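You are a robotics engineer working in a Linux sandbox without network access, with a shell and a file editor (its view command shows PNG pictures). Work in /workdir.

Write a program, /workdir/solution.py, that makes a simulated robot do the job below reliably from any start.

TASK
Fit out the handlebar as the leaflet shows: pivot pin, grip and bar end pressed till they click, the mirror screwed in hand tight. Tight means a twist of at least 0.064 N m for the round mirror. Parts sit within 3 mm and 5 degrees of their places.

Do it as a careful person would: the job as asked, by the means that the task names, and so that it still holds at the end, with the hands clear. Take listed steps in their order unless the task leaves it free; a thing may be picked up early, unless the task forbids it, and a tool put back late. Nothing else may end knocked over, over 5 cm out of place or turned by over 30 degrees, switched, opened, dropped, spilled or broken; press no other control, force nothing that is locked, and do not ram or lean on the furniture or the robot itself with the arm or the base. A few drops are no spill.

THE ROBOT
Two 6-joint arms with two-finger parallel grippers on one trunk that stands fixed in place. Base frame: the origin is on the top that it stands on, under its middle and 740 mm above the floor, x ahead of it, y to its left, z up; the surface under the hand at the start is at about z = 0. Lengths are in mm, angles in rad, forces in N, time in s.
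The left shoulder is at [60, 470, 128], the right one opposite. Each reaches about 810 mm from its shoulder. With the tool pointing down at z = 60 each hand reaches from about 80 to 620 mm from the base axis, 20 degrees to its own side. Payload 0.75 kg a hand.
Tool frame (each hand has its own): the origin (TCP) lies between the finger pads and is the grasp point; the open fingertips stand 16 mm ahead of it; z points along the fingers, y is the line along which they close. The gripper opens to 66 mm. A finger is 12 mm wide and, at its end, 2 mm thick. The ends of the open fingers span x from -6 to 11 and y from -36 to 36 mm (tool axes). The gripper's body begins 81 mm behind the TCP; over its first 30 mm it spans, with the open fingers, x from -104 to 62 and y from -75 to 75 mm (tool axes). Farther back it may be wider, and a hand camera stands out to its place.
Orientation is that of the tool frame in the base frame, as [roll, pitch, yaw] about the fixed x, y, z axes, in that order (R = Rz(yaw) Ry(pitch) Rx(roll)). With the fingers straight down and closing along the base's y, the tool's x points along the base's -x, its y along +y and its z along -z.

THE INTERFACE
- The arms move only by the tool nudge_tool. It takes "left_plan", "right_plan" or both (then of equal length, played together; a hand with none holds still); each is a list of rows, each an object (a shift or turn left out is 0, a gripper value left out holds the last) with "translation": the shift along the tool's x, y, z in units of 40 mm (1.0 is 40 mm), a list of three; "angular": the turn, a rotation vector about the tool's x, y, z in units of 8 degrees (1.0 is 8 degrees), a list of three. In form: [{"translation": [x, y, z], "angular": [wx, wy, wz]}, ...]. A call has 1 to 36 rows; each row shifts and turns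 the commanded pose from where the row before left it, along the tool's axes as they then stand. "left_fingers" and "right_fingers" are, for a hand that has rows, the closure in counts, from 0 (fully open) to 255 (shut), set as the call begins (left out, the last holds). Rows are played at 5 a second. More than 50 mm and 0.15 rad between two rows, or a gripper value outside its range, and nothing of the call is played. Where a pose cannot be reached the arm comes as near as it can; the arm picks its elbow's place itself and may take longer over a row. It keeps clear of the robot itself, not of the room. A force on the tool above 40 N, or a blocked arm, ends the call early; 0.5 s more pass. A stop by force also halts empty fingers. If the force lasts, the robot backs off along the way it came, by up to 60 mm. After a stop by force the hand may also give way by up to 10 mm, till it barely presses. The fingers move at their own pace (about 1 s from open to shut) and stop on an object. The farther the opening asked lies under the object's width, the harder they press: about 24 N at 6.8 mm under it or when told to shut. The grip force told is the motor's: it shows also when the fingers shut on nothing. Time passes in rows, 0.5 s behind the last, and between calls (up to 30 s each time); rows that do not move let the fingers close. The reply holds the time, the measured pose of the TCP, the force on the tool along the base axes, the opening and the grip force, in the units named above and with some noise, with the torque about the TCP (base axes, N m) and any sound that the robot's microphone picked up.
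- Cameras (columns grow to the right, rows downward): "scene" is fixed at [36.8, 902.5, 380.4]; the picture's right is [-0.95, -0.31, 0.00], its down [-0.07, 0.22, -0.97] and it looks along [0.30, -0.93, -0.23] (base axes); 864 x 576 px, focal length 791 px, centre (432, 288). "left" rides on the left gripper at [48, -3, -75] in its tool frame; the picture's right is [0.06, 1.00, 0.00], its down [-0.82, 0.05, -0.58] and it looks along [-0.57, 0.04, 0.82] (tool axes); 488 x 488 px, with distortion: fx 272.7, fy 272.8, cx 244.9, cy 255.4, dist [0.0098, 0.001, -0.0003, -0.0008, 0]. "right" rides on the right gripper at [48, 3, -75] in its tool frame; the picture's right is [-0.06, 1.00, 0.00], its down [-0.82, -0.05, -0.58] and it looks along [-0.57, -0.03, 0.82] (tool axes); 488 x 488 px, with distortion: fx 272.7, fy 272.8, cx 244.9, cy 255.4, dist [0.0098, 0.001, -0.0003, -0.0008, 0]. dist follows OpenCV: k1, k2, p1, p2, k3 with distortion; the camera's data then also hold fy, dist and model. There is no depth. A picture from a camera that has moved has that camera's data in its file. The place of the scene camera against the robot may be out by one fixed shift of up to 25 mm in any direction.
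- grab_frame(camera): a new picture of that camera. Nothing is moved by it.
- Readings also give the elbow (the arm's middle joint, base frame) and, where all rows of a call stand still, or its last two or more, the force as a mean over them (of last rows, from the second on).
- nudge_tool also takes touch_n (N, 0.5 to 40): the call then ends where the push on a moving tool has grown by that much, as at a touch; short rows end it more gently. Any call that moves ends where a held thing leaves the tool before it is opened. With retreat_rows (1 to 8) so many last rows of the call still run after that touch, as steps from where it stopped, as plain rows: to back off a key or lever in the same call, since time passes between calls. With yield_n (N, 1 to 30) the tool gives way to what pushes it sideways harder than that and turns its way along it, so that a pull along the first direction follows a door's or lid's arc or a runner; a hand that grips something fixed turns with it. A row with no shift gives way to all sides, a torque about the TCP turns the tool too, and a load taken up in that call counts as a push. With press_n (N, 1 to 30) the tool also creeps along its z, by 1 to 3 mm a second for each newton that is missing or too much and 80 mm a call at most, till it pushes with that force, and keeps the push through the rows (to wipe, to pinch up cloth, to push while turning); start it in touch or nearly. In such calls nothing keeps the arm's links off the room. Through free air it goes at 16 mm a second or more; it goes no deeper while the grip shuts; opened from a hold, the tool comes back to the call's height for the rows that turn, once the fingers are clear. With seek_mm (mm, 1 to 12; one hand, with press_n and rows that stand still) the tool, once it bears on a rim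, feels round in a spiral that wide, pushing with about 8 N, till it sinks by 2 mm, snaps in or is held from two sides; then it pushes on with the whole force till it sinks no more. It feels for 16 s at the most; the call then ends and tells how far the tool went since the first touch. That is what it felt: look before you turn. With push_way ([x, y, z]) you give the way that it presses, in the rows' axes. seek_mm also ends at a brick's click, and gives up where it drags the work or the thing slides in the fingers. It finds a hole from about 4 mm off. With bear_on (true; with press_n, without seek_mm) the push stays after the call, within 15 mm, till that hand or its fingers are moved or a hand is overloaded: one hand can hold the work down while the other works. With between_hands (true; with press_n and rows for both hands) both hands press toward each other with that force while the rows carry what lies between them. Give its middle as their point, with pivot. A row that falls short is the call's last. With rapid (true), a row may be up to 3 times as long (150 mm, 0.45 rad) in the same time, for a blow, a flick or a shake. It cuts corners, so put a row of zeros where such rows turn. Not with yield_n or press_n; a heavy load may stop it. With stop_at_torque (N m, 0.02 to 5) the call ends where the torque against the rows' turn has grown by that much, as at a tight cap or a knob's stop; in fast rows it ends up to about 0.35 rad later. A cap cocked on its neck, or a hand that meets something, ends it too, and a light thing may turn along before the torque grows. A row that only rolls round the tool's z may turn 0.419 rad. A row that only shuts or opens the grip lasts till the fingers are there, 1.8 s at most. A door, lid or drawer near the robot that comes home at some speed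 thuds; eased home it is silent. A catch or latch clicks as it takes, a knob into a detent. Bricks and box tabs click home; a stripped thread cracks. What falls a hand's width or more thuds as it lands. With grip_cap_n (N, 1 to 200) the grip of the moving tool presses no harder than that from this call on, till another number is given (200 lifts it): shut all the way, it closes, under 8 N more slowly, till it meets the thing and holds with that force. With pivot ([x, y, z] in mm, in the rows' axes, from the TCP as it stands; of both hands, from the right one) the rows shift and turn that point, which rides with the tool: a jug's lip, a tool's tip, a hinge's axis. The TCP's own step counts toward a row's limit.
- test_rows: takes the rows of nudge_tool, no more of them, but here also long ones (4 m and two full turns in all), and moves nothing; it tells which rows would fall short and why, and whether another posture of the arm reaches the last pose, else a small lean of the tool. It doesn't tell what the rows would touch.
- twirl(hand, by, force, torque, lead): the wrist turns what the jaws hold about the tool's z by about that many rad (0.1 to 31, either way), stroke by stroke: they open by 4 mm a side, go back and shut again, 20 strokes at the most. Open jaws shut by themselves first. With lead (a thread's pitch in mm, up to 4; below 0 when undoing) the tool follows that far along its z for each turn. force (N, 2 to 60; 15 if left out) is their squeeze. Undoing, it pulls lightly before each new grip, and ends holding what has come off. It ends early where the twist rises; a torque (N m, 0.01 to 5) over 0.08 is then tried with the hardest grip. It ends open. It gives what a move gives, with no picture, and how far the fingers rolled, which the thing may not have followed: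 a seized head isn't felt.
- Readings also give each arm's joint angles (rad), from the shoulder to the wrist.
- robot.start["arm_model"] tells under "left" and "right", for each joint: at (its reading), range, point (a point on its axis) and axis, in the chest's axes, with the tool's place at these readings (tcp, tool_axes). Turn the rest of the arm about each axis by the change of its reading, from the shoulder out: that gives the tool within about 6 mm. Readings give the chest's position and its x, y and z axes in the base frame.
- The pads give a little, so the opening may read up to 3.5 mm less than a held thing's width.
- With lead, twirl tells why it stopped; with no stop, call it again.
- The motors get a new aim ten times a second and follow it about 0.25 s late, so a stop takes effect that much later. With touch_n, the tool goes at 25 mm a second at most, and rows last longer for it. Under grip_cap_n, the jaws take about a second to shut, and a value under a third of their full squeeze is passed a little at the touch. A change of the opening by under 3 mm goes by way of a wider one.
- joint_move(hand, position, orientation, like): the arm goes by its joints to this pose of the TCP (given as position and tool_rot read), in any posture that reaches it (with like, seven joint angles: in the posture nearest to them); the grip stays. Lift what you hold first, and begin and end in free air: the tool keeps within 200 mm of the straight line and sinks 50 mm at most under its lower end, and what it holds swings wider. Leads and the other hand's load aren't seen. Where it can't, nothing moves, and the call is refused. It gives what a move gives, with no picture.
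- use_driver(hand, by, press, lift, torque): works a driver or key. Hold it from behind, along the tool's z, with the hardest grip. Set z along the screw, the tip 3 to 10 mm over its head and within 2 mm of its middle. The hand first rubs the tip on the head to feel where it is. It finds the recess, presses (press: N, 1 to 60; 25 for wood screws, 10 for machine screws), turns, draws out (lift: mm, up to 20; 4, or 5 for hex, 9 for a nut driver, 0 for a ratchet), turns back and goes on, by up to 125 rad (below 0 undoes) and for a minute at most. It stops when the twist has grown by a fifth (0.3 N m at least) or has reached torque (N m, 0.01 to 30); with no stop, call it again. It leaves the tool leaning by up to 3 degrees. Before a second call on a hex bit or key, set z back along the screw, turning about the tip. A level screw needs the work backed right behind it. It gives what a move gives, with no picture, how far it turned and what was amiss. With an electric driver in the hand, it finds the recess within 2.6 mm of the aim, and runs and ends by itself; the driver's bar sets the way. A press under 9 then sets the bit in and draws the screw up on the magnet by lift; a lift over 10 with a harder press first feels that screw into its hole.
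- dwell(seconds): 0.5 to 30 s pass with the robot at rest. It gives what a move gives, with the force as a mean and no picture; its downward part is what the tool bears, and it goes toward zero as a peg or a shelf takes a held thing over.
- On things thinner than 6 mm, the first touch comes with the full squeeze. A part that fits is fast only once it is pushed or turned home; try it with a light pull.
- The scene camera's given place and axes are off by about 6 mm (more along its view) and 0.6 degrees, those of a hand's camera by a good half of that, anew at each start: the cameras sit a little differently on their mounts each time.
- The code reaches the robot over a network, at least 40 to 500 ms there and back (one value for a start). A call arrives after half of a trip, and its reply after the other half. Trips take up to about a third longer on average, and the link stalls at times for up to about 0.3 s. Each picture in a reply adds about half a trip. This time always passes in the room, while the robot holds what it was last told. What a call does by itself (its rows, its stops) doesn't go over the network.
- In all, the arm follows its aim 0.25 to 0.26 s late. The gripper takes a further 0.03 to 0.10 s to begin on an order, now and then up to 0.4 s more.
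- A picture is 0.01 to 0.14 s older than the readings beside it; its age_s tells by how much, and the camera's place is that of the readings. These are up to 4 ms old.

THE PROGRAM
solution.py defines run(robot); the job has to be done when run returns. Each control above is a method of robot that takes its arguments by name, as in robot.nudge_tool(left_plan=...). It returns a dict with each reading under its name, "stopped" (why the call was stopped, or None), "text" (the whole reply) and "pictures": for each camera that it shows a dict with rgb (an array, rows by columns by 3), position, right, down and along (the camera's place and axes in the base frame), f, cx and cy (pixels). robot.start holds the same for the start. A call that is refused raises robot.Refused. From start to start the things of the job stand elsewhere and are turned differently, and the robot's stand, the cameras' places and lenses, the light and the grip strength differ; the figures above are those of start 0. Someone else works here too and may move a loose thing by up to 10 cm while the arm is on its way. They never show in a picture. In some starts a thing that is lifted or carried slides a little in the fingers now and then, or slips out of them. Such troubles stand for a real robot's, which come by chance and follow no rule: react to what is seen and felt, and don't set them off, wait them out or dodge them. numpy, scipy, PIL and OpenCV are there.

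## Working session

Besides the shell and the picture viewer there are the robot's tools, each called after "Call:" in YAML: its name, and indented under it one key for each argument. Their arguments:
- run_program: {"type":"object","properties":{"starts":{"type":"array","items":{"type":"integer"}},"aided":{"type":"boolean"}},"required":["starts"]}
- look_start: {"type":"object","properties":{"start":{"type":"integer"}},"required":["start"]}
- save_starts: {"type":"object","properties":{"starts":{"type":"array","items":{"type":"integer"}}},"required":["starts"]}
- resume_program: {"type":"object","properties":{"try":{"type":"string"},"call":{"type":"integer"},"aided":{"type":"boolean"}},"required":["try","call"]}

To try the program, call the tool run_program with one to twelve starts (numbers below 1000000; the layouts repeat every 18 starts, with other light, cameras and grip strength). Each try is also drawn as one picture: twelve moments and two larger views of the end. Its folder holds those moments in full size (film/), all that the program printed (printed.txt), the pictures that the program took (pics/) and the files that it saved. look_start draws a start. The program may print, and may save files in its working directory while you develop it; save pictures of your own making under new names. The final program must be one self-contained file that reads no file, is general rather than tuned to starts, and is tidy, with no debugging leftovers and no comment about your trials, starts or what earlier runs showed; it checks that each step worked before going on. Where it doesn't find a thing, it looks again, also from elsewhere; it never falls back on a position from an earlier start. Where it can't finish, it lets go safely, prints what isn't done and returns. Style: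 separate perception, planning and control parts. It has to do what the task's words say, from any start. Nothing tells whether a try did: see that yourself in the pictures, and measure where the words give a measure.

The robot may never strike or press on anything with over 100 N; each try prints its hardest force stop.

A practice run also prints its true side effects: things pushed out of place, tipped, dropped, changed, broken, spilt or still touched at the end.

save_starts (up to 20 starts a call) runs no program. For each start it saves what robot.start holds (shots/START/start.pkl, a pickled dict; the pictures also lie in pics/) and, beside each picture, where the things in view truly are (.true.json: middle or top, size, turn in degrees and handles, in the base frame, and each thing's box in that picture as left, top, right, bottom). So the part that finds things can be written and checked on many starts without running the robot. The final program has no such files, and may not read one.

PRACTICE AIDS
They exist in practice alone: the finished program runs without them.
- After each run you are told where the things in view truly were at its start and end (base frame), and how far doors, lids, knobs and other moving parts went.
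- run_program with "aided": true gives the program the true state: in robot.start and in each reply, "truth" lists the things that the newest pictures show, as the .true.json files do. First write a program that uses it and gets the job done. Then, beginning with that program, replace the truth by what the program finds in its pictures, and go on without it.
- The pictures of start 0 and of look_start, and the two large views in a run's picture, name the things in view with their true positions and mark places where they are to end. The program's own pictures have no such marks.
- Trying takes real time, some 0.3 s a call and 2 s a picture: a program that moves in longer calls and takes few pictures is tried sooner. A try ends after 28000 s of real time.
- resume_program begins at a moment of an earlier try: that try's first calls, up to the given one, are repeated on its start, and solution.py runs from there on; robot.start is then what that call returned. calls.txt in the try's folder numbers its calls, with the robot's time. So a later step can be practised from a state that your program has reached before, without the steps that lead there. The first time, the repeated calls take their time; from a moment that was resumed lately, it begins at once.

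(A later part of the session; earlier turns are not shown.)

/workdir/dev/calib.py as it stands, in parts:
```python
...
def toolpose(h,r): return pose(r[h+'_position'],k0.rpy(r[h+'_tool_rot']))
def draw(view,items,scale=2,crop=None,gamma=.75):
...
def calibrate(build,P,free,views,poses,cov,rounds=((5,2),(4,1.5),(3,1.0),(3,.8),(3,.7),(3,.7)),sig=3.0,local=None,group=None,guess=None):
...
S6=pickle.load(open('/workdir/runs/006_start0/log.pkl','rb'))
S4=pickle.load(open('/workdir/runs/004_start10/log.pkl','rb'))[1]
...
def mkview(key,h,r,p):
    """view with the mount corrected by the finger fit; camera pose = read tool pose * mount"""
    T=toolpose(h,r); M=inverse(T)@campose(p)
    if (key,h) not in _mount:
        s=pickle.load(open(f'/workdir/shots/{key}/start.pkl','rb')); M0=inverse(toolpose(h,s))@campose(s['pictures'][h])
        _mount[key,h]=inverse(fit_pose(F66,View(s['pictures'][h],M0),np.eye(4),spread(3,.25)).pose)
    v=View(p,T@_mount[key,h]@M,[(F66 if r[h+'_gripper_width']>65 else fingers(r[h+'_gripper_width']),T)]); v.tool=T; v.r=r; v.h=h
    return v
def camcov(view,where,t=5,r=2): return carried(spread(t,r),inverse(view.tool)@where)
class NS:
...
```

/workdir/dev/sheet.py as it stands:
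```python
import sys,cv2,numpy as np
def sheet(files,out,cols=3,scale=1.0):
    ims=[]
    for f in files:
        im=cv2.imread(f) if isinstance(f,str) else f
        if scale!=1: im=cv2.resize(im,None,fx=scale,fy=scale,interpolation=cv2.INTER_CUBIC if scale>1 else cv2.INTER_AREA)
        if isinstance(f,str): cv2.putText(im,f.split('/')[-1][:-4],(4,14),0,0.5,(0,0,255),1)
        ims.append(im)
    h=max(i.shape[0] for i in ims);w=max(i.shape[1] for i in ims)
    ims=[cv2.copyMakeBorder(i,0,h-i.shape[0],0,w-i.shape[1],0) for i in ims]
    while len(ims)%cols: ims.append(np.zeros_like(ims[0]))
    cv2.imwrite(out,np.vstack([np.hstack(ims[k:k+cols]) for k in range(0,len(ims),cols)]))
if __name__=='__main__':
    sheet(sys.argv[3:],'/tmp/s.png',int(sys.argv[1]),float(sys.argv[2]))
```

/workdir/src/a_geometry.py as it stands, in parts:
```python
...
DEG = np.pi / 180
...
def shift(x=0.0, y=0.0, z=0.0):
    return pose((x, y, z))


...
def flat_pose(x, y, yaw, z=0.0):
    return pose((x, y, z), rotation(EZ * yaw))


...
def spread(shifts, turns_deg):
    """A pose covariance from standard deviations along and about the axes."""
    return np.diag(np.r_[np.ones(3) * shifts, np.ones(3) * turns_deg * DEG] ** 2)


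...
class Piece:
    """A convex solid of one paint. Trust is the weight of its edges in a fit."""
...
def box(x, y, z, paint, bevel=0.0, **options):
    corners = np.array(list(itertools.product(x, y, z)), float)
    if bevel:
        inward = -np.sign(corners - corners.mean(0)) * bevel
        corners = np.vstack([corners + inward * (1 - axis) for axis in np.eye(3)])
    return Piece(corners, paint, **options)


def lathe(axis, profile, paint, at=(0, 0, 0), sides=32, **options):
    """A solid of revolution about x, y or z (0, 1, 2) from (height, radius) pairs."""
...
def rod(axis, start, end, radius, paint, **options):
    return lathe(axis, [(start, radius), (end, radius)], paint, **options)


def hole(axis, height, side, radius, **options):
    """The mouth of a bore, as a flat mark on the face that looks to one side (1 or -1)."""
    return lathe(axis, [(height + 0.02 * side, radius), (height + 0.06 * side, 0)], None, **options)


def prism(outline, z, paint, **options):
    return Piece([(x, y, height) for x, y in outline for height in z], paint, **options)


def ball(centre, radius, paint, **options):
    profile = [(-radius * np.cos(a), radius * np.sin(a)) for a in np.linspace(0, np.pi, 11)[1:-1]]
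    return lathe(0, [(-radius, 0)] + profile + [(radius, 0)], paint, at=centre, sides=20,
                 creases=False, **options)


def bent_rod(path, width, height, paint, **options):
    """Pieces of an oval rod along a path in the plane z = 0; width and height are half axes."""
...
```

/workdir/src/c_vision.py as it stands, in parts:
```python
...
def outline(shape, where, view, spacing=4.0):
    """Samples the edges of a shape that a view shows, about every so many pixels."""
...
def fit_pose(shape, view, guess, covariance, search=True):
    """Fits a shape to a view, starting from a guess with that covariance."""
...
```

View /tmp/s.png

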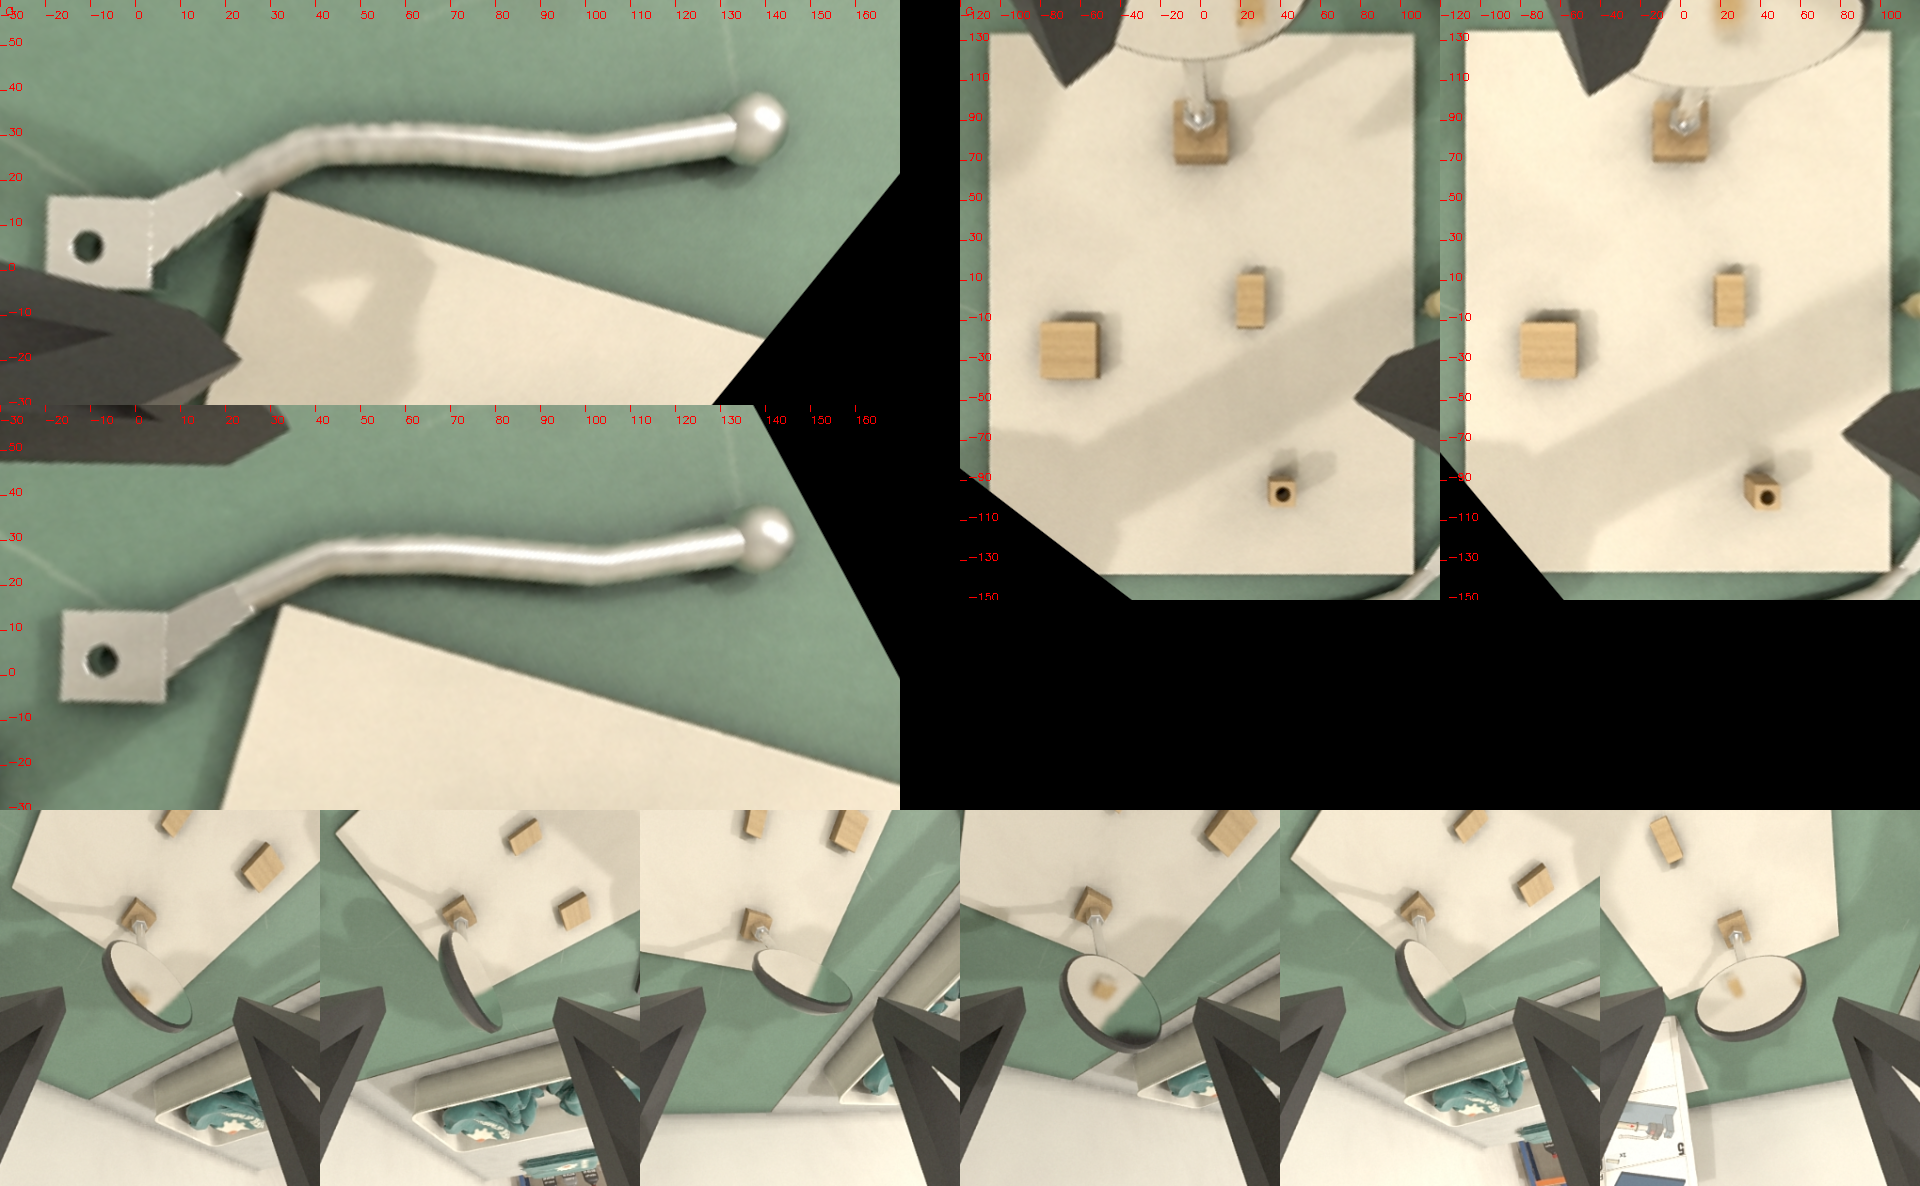

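```bash
cd /workdir; cat > /tmp/t.py <<'EOF'
exec(open('/workdir/dev/calib.py').read())
for sl in(slice(0,16),slice(16,32)):
    A=[];b=[]
    for h,r,p in S4[sl]:
        T=toolpose(h,r); A.append(np.c_[T[:3,:3],np.eye(3)]); b.append(np.array(p['position'])-T[:3,3])
    A=np.vstack(A);b=np.hstack(b);x=np.linalg.lstsq(A,b)[0];print(x,np.std(b-A@x))
EOF
python3 /tmp/t.py
cat > dev/cal_parts.py <<'EOF'
exec(open('/workdir/dev/calib.py').read())
T={t['name']:t for t in json.load(open('shots/0/pics/000_scene.true.json'))['things']}
fr=lambda n:flat_pose(*T[n]['centre'][:2],T[n]['yaw']*DEG)
V=[mkview(0,h,r,p) for t,h,r,p,_ in S6]
GB,LB=fr('grip board'),fr('lever board')
def ring(P): p=NS(P); return [rod(0,-p.t,p.t,18,'ringblue')]+[hole(0,s*p.t,s,p.ri) for s in(-1,1)]
def tube(P): p=NS(P); return [rod(0,-59.5,p.f,p.rf,'cream'),rod(0,p.f,59.5,p.r,'cream'),hole(0,-59.5,-1,p.ri),hole(0,59.5,1,p.ri2)]
def grip(P): p=NS(P); return [rod(0,-59,p.f,p.rf,'black'),rod(0,p.f,p.b0,p.r,'black'),rod(0,p.b0,p.b1,p.rb,'mint'),rod(0,p.b1,59,p.re,'black'),hole(0,-59,-1,p.ri),hole(0,59,1,p.ri)]
def barend(P): p=NS(P); return [lathe(0,[(-28,p.r0),(p.x0,p.r1),(p.x1,p.r1)],'black'),rod(0,p.x1,p.x2,p.r2,'steel'),lathe(0,[(p.x2,p.r3),(p.x3,p.r4),(p.x4,p.r4),(28,p.r5)],'red')]
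def pin(P): p=NS(P); return [rod(2,-16.5,p.z,p.r,'brass'),lathe(2,[(p.z,p.rh),(15.8,p.rh),(16.5,p.rh-.7)],'brass')]
def lever(P):
    p=NS(P); path=[(p.x0,p.y0),(p.x1,p.y1),(p.x2,p.y2),(p.x3,p.y3),(p.x4,p.y4)]
    return [box((p.hx0,p.hx1),(-p.hy,p.hy),(-p.t,p.t),'steel'),*[hole(2,s*p.t,s,p.hr) for s in(-1,1)],
      prism([(p.hx1,p.na),(p.nx1,p.ny1),(p.nx2,p.ny2),(p.hx1,p.nb)],(-p.nt,p.nt),'steel'),
      *bent_rod(path,[p.w0,p.w1,p.w2,p.w3,p.w4],[p.h0,p.h1,p.h2,p.h3,p.h4],'steel'),ball((p.bx,p.by,0),p.br,'steel')]
def mirror(P):
    p=NS(P); a=np.arange(40)*np.pi/20
    oval=lambda y,k:np.c_[(42-k)*np.cos(a),y+0*a,p.zc+(p.b-k)*np.sin(a)]
    return [Piece(np.vstack([oval(p.y0,0),oval(p.y1,0),oval(p.y2,p.k)]),'black'),Piece(np.vstack([oval(p.y0-.02,p.g),[[0,p.y0-.06,p.zc]]]),None),
      rod(2,p.n1,p.zc-p.b,p.sr,'steel',trust=.5),lathe(2,[(p.n0,p.nr),(p.n1,p.nr)],'steel',sides=6,trust=.5)]
def lboard(P):
    p=NS(P); return [box((-110,110),(-140,140),(0,p.t),'board'),box((-p.a,p.a),(p.ay-p.a,p.ay+p.a),(p.t,p.az),'wood'),box((p.bx-p.b,p.bx+p.b),(p.by-p.b,p.by+p.b),(p.t,p.bz),'wood'),
     box((p.cx-p.c,p.cx+p.c),(p.cy-p.cl,p.cy+p.cl),(p.t,p.cz),'wood'),box((p.dx-p.d,p.dx+p.d),(p.dy-p.d,p.dy+p.d),(p.t,33),'wood')]
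jobs=dict(ring=(ring,dict(t=2.5,ri=11.6),GB@shift(-60,-95,30),range(10,15)),
tube=(tube,dict(f=-54.5,rf=19,r=14,ri=11.6,ri2=11.6),GB@shift(-.5,-20,31),range(10,30)),
grip=(grip,dict(f=-55,rf=22,r=17.5,b0=50,b1=56,rb=18.5,re=18.5,ri=14.5),GB@shift(-1,65,35),range(15,25)),
barend=(barend,dict(r0=7,x0=-26,r1=8.5,x1=-2,x2=3,r2=11,r3=15,x3=5,r4=15.5,x4=21,r5=10),GB@shift(42,-95,29),range(25,30)),
pin=(pin,dict(z=4,r=3,rh=6.5),flat_pose(323,168,0,16.5),[48,49,50,57,58,59]),
lever=(lever,dict(hx0=-9,hx1=14,hy=10,t=4,hr=3.3,na=-4,nb=9.5,nx1=34,ny1=11.5,nx2=29.5,ny2=17,nt=3.5,x0=32,y0=14,x1=50,y1=22.5,x2=76,y2=23,x3=110,y3=21,x4=143,y4=25,w0=4,w1=4.3,w2=4.3,w3=4.3,w4=4,h0=4,h1=4.5,h2=4.5,h3=4.5,h4=4.5,bx=148,by=26,br=8),fr('brake lever')@shift(-73,-14,6),range(40,48)),
mirror=(mirror,dict(zc=130,b=35,y0=-5,y1=3,y2=12,k=20,g=3,n0=10,n1=20,sr=4,nr=8),LB@shift(0,85,12),range(51,57)),
lboard=(lboard,dict(t=9,a=13,ay=85,az=22,bx=-66,by=-26,b=14,bz=20,cx=25,cy=0,c=7,cl=13,cz=19,dx=41,dy=-95,d=6.5),LB,list(range(40,60))))
import os
store=pickle.load(open('/tmp/parts.pkl','rb')) if os.path.exists('/tmp/parts.pkl') else {}
ims=[]
for name in sys.argv[1].split(','):
    build,P,g,idx=jobs[name]; P.update(store.get(name,{}))
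    for a in sys.argv[2:]:
        k,v=a.split('='); P[k]=float(v)
    sh=build(P); vs=[V[i] for i in idx if len(outline(sh,g,V[i]))>20]
    cov=lambda v:camcov(v,g,4,1.5)+spread(1.5,1)
    fits=[fit_pose(sh,v,g,cov(v)) for v in vs]; ok=[i for i,f in enumerate(fits) if f.support>.4]; print(name,np.array([f.support for f in fits]))
    vs=[vs[i] for i in ok]
    free=[k for k in P if not(name=='lever' and k in('bx','by'))]
    P,poses=calibrate(build,P,free,vs,[fits[i].pose for i in ok],spread(5,2),rounds=((6,2.5),(5,2),(4,1.5),(3,1.0),(3,.8),(3,.7))); store[name]=P
    sh=build(P); n=np.argsort([-len(outline(sh,p,v)) for p,v in zip(poses,vs)])[[0,1,2]]
    big=name in('lever','tube','grip','mirror','lboard')
    ims+=[draw(vs[i],[(sh,poses[i])],*((1,480) if name=='lboard' else (2,240) if big else (4,120))) for i in n]
pickle.dump(store,open('/tmp/parts.pkl','wb')); sheet(ims,'/tmp/s.png',6 if len(ims)>9 else 3,.67 if len(ims)>9 else 1)
EOF
python3 dev/cal_parts.py ring,tube,grip,barend,pin,lever,mirror,lboard | grep -v -e ^support
```

```text
[ 47.96   2.86 -74.72   0.45   0.28   0.91] 0.1673469175277092
[ 47.96  -2.91 -74.71   0.34  -1.21  -0.28] 0.17212877152911948
ring [0.7  0.87 0.83 0.77 0.58]
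t=2.48(0.05) ri=12.40(0.15)
tube [0.7  0.71 0.89 0.83 0.85 0.85 0.77 0.78 0.83 0.89 0.8  0.84 0.83 0.74 0.96 0.82 0.87 0.87 0.8  0.79]
f=-54.73(0.07) rf=18.97(0.08) r=13.67(0.03) ri=11.50(0.30) ri2=12.53(0.68)
grip [0.78 0.76 0.73 0.71 0.65 0.63 0.7  0.72 0.77 0.77]
f=-55.75(0.10) rf=21.88(0.10) r=17.30(0.03) b0=51.79(0.06) b1=56.02(0.06) rb=18.27(0.08) re=17.45(0.11) ri=13.91(0.26)
barend [0.78 0.78 0.76 0.75 0.72]
r0=6.61(0.37) x0=-25.55(0.77) r1=8.04(0.07) x1=-0.13(0.13) x2=5.11(0.13) r2=10.94(0.14) r3=14.77(0.46) x3=5.90(0.72) r4=15.41(0.09) x4=22.87(0.34) r5=11.15(0.32)
pin [0.92 0.78]
z=3.93(1.10) r=3.36(0.32) rh=6.40(0.21)Traceback (most recent call last):
  File "/workdir/dev/cal_parts.py", line 45, in <module>
    sh=build(P); n=np.argsort([-len(outline(sh,p,v)) for p,v in zip(poses,vs)])[[0,1,2]]
                   ~~~~~~~~~~~~~~~~~~~~~~~~~~~~~~~~~~~~~~~~~~~~~~~~~~~~~~~~~~~~^^^^^^^^^
IndexError: index 2 is out of bounds for axis 0 with size 2
```

View /tmp/s.png

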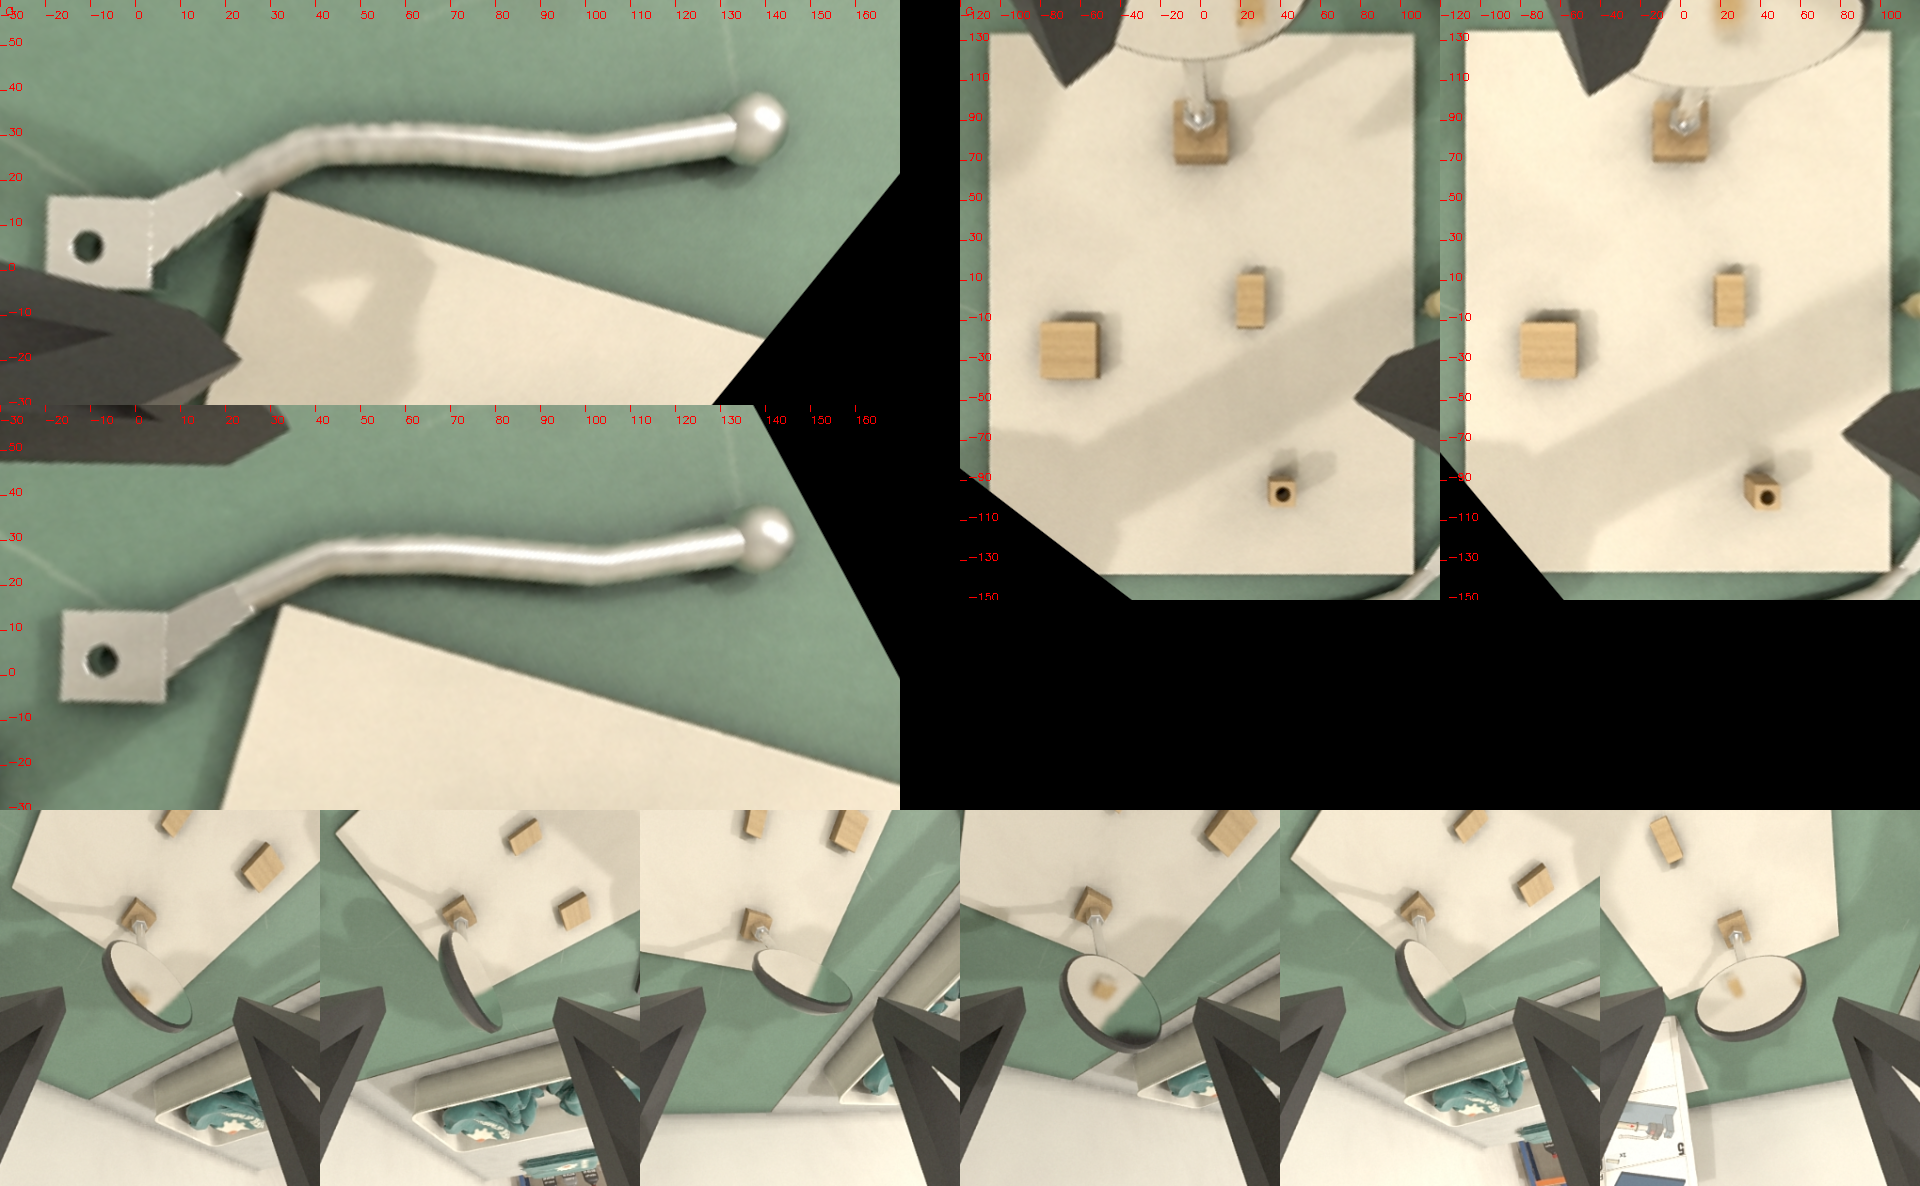

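```bash
cd /workdir; sed -i 's/\[\[0,1,2\]\]/[[0,1,-1]]/' dev/cal_parts.py; python3 dev/cal_parts.py ring,tube,grip,barend,pin,lever,mirror,lboard >/dev/null;  python3 dev/cal_parts.py ring,tube,grip,barend,pin,lever,mirror,lboard | grep -v -e ^support
```

```text
ring [0.75 0.88 0.82 0.8  0.54]
t=2.48(0.05) ri=12.41(0.15)
tube [0.73 0.75 0.88 0.85 0.87 0.89 0.9  0.88 0.83 0.88 0.85 0.84 0.91 0.84 0.95 0.84 0.91 0.91 0.9  0.84]
f=-54.56(0.07) rf=19.01(0.07) r=13.50(0.03) ri=11.39(0.29) ri2=13.41(0.22)
grip [0.88 0.87 0.87 0.83 0.84 0.87 0.89 0.81 0.85 0.83]
f=-55.62(0.09) rf=21.79(0.09) r=17.10(0.03) b0=51.96(0.06) b1=56.14(0.05) rb=17.97(0.08) re=16.88(0.12) ri=13.35(0.20)
barend [0.92 0.89 0.89 0.93 0.95]
r0=6.50(0.55) x0=-25.63(0.69) r1=8.04(0.07) x1=-0.06(0.15) x2=5.20(0.14) r2=10.93(0.15) r3=15.07(0.49) x3=6.50(1.04) r4=15.37(0.10) x4=22.84(0.32) r5=11.11(0.31)
pin [0.91 0.74]
z=4.43(1.16) r=3.19(0.37) rh=6.41(0.22)
lever [0.85 0.8  0.82 0.85 0.82 0.73 0.72 0.69]
hx0=-8.83(0.17) hx1=13.81(0.17) hy=9.81(0.08) t=3.88(0.19) hr=3.16(0.09) na=-5.02(0.19) nb=9.58(0.18) nx1=33.94(0.30) ny1=10.13(0.18) nx2=28.19(0.32) ny2=16.27(0.19) nt=3.53(0.16) x0=30.09(0.37) y0=13.26(0.19) x1=49.37(0.37) y1=22.30(0.13) x2=75.64(0.39) y2=22.63(0.10) x3=110.34(0.34) y3=19.68(0.11) x4=141.37(0.24) y4=24.82(0.13) w0=4.47(0.16) w1=3.73(0.13) w2=3.44(0.12) w3=3.14(0.12) w4=3.68(0.13) h0=4.96(1.13) h1=7.33(0.50) h2=8.68(0.53) h3=9.25(0.46) h4=8.26(0.56) br=7.43(0.08)
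mirror [0.74 0.7  0.71 0.73 0.7  0.74]
zc=128.44(1.43) b=35.60(0.33) y0=-3.48(0.46) y1=6.52(0.47) y2=14.31(0.83) k=12.87(1.40) g=0.65(0.09) n0=9.50(1.95) n1=17.47(1.78) sr=4.18(0.20) nr=7.79(0.35)
lboard [0.98 0.96 0.95 0.98 0.98 0.94 0.92 0.95 0.92 0.86 0.84 0.84 0.86 0.87 0.9  0.86 0.85 0.89 0.87 0.86]
t=8.36(0.17) a=13.41(0.06) ay=85.33(0.15) az=22.23(0.23) bx=-66.26(0.15) by=-24.91(0.16) b=13.78(0.07) bz=20.11(0.27) cx=25.01(0.11) cy=0.01(0.16) c=6.77(0.06) cl=12.93(0.08) cz=19.54(0.25) dx=40.10(0.14) dy=-95.05(0.12) d=6.01(0.03)
```

View /tmp/s.png

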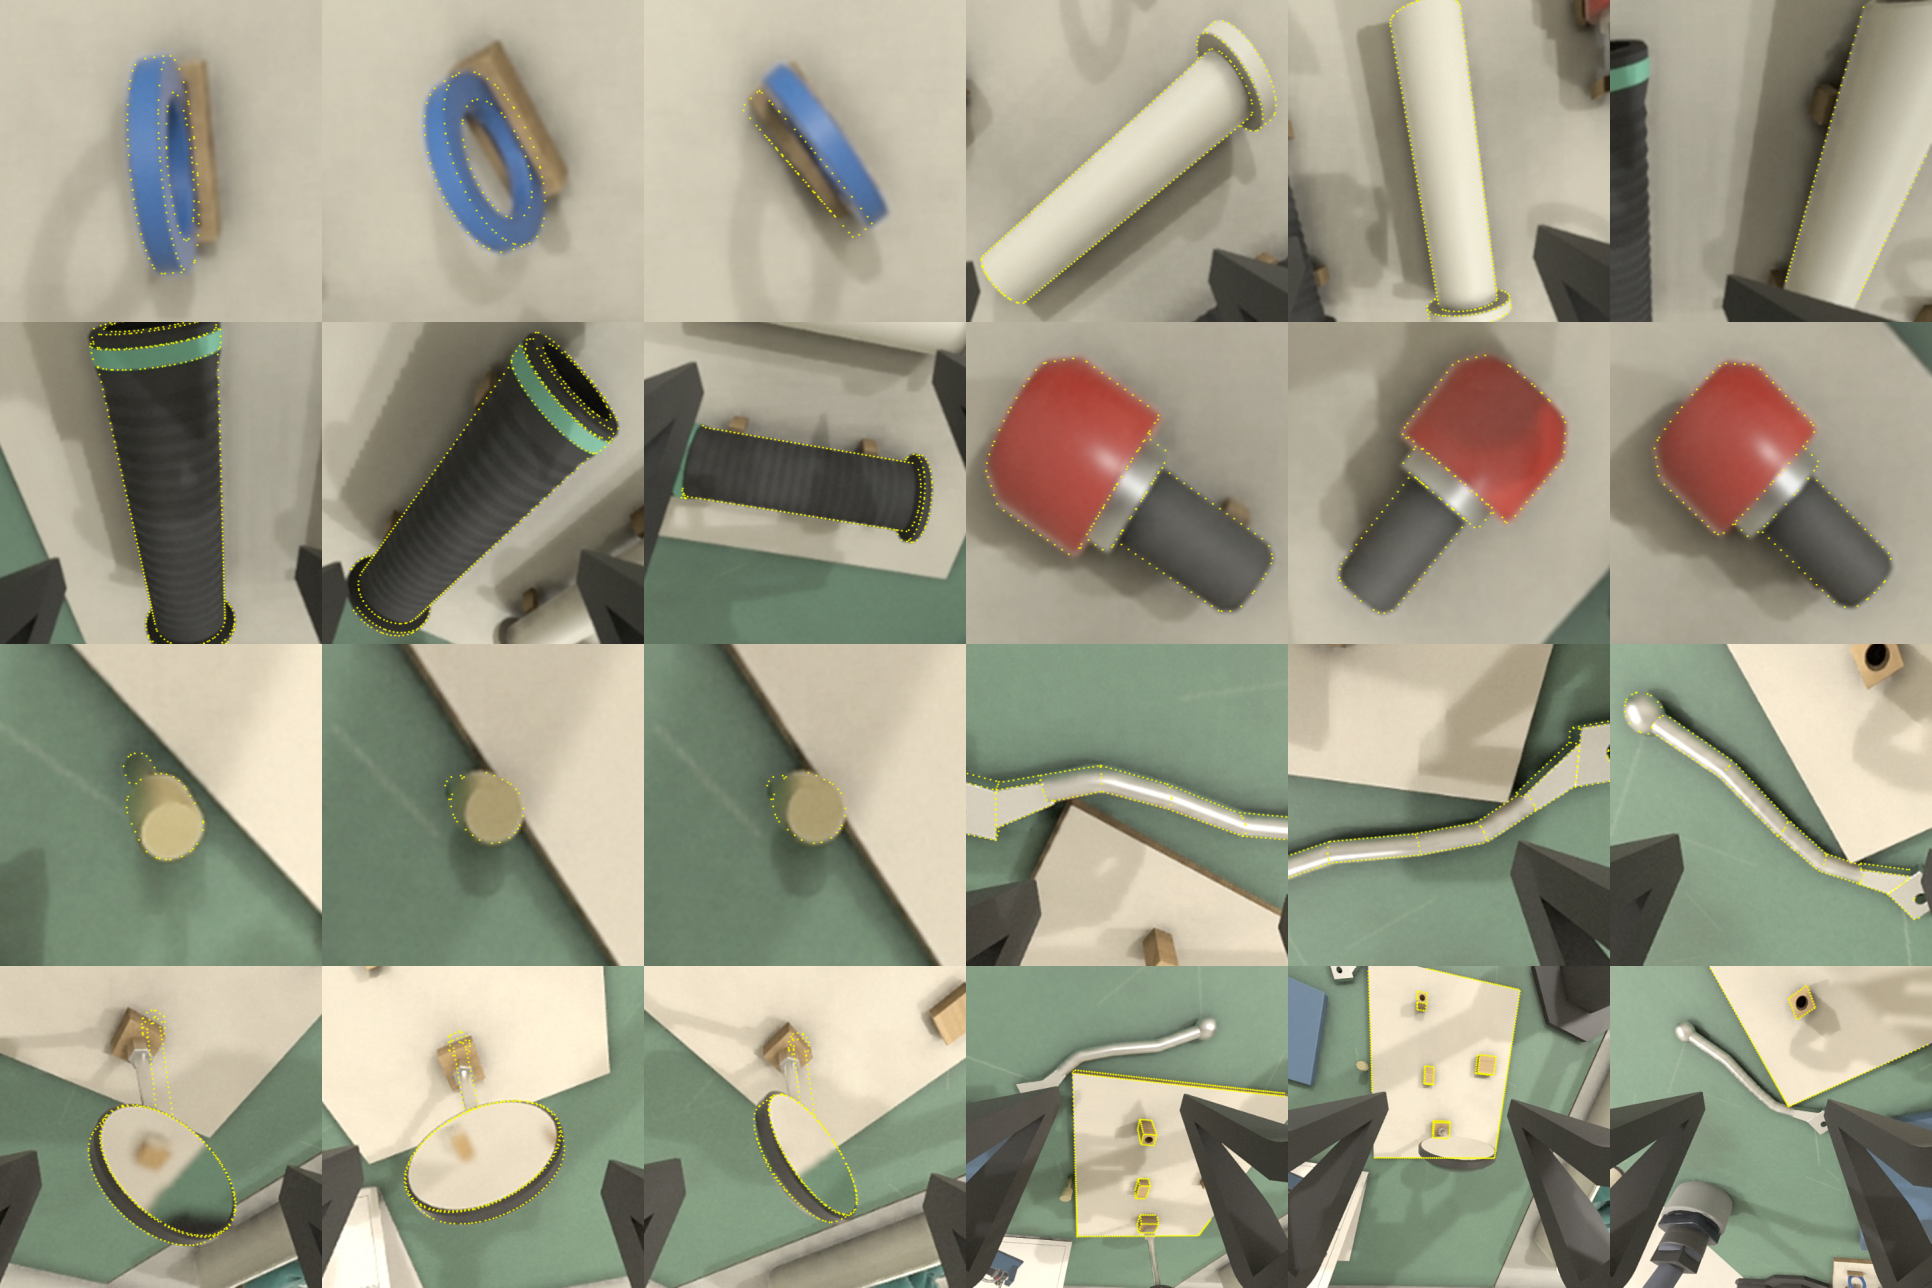

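```bash
cd /workdir; ls -la . src dev runs shots | head -120
```

```text
.:
total 44
drwxr-xr-x  8 agent agent 4096 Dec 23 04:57 .
drwxr-xr-x 22 root  root  4096 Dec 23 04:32 ..
drwxr-xr-x  2 agent agent 4096 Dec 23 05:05 dev
drwxr-xr-x  2 agent agent 4096 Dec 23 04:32 pics
drwxr-xr-x  7 agent agent 4096 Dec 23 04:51 runs
drwxr-xr-x 20 agent agent 4096 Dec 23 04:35 shots
-rw-r--r--  1 agent agent 6081 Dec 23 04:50 solution.py
drwxr-xr-x  2 agent agent 4096 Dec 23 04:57 src
drwxr-xr-x  3 agent agent 4096 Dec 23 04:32 start0

dev:
total 212
drwxr-xr-x 2 agent agent   4096 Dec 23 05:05 .
drwxr-xr-x 8 agent agent   4096 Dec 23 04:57 ..
-rw-r--r-- 1 agent agent   1890 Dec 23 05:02 arm_err.py
-rw-r--r-- 1 agent agent   1695 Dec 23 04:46 base0.py
-rw-r--r-- 1 agent agent   4272 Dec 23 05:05 cal_parts.py
-rw-r--r-- 1 agent agent   2446 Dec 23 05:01 cal_stub.py
-rw-r--r-- 1 agent agent   4688 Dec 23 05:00 calib.py
-rw-r--r-- 1 agent agent   3434 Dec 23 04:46 k0.py
-rw-r--r-- 1 agent agent   1739 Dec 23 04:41 kin0.py
-rw-r--r-- 1 agent agent    780 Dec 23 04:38 sheet.py
-rw-r--r-- 1 agent agent 167148 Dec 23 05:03 stub.pkl

runs:
total 28
drwxr-xr-x 7 agent agent 4096 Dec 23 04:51 .
drwxr-xr-x 8 agent agent 4096 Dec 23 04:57 ..
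drwxr-xr-x 4 agent agent 4096 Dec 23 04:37 002_start0
drwxr-xr-x 4 agent agent 4096 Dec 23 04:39 003_start0
drwxr-xr-x 4 agent agent 4096 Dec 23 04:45 004_start10
drwxr-xr-x 4 agent agent 4096 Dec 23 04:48 005_start10
drwxr-xr-x 4 agent agent 4096 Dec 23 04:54 006_start0

shots:
total 80
drwxr-xr-x 20 agent agent 4096 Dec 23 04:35 .
drwxr-xr-x  8 agent agent 4096 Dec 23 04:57 ..
drwxr-xr-x  3 agent agent 4096 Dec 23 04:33 0
drwxr-xr-x  3 agent agent 4096 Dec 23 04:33 1
drwxr-xr-x  3 agent agent 4096 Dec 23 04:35 10
drwxr-xr-x  3 agent agent 4096 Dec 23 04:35 11
drwxr-xr-x  3 agent agent 4096 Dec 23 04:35 12
drwxr-xr-x  3 agent agent 4096 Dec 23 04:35 13
drwxr-xr-x  3 agent agent 4096 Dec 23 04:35 14
drwxr-xr-x  3 agent agent 4096 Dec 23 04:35 15
drwxr-xr-x  3 agent agent 4096 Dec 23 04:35 16
drwxr-xr-x  3 agent agent 4096 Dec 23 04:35 17
drwxr-xr-x  3 agent agent 4096 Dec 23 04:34 2
drwxr-xr-x  3 agent agent 4096 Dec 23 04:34 3
drwxr-xr-x  3 agent agent 4096 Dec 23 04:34 4
drwxr-xr-x  3 agent agent 4096 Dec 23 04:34 5
drwxr-xr-x  3 agent agent 4096 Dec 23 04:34 6
drwxr-xr-x  3 agent agent 4096 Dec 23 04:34 7
drwxr-xr-x  3 agent agent 4096 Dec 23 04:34 8
drwxr-xr-x  3 agent agent 4096 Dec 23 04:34 9

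src:
total 28
drwxr-xr-x 2 agent agent  4096 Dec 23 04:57 .
drwxr-xr-x 8 agent agent  4096 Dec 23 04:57 ..
-rw-r--r-- 1 agent agent  7092 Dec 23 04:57 a_geometry.py
-rw-r--r-- 1 agent agent 11411 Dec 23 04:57 c_vision.py
```

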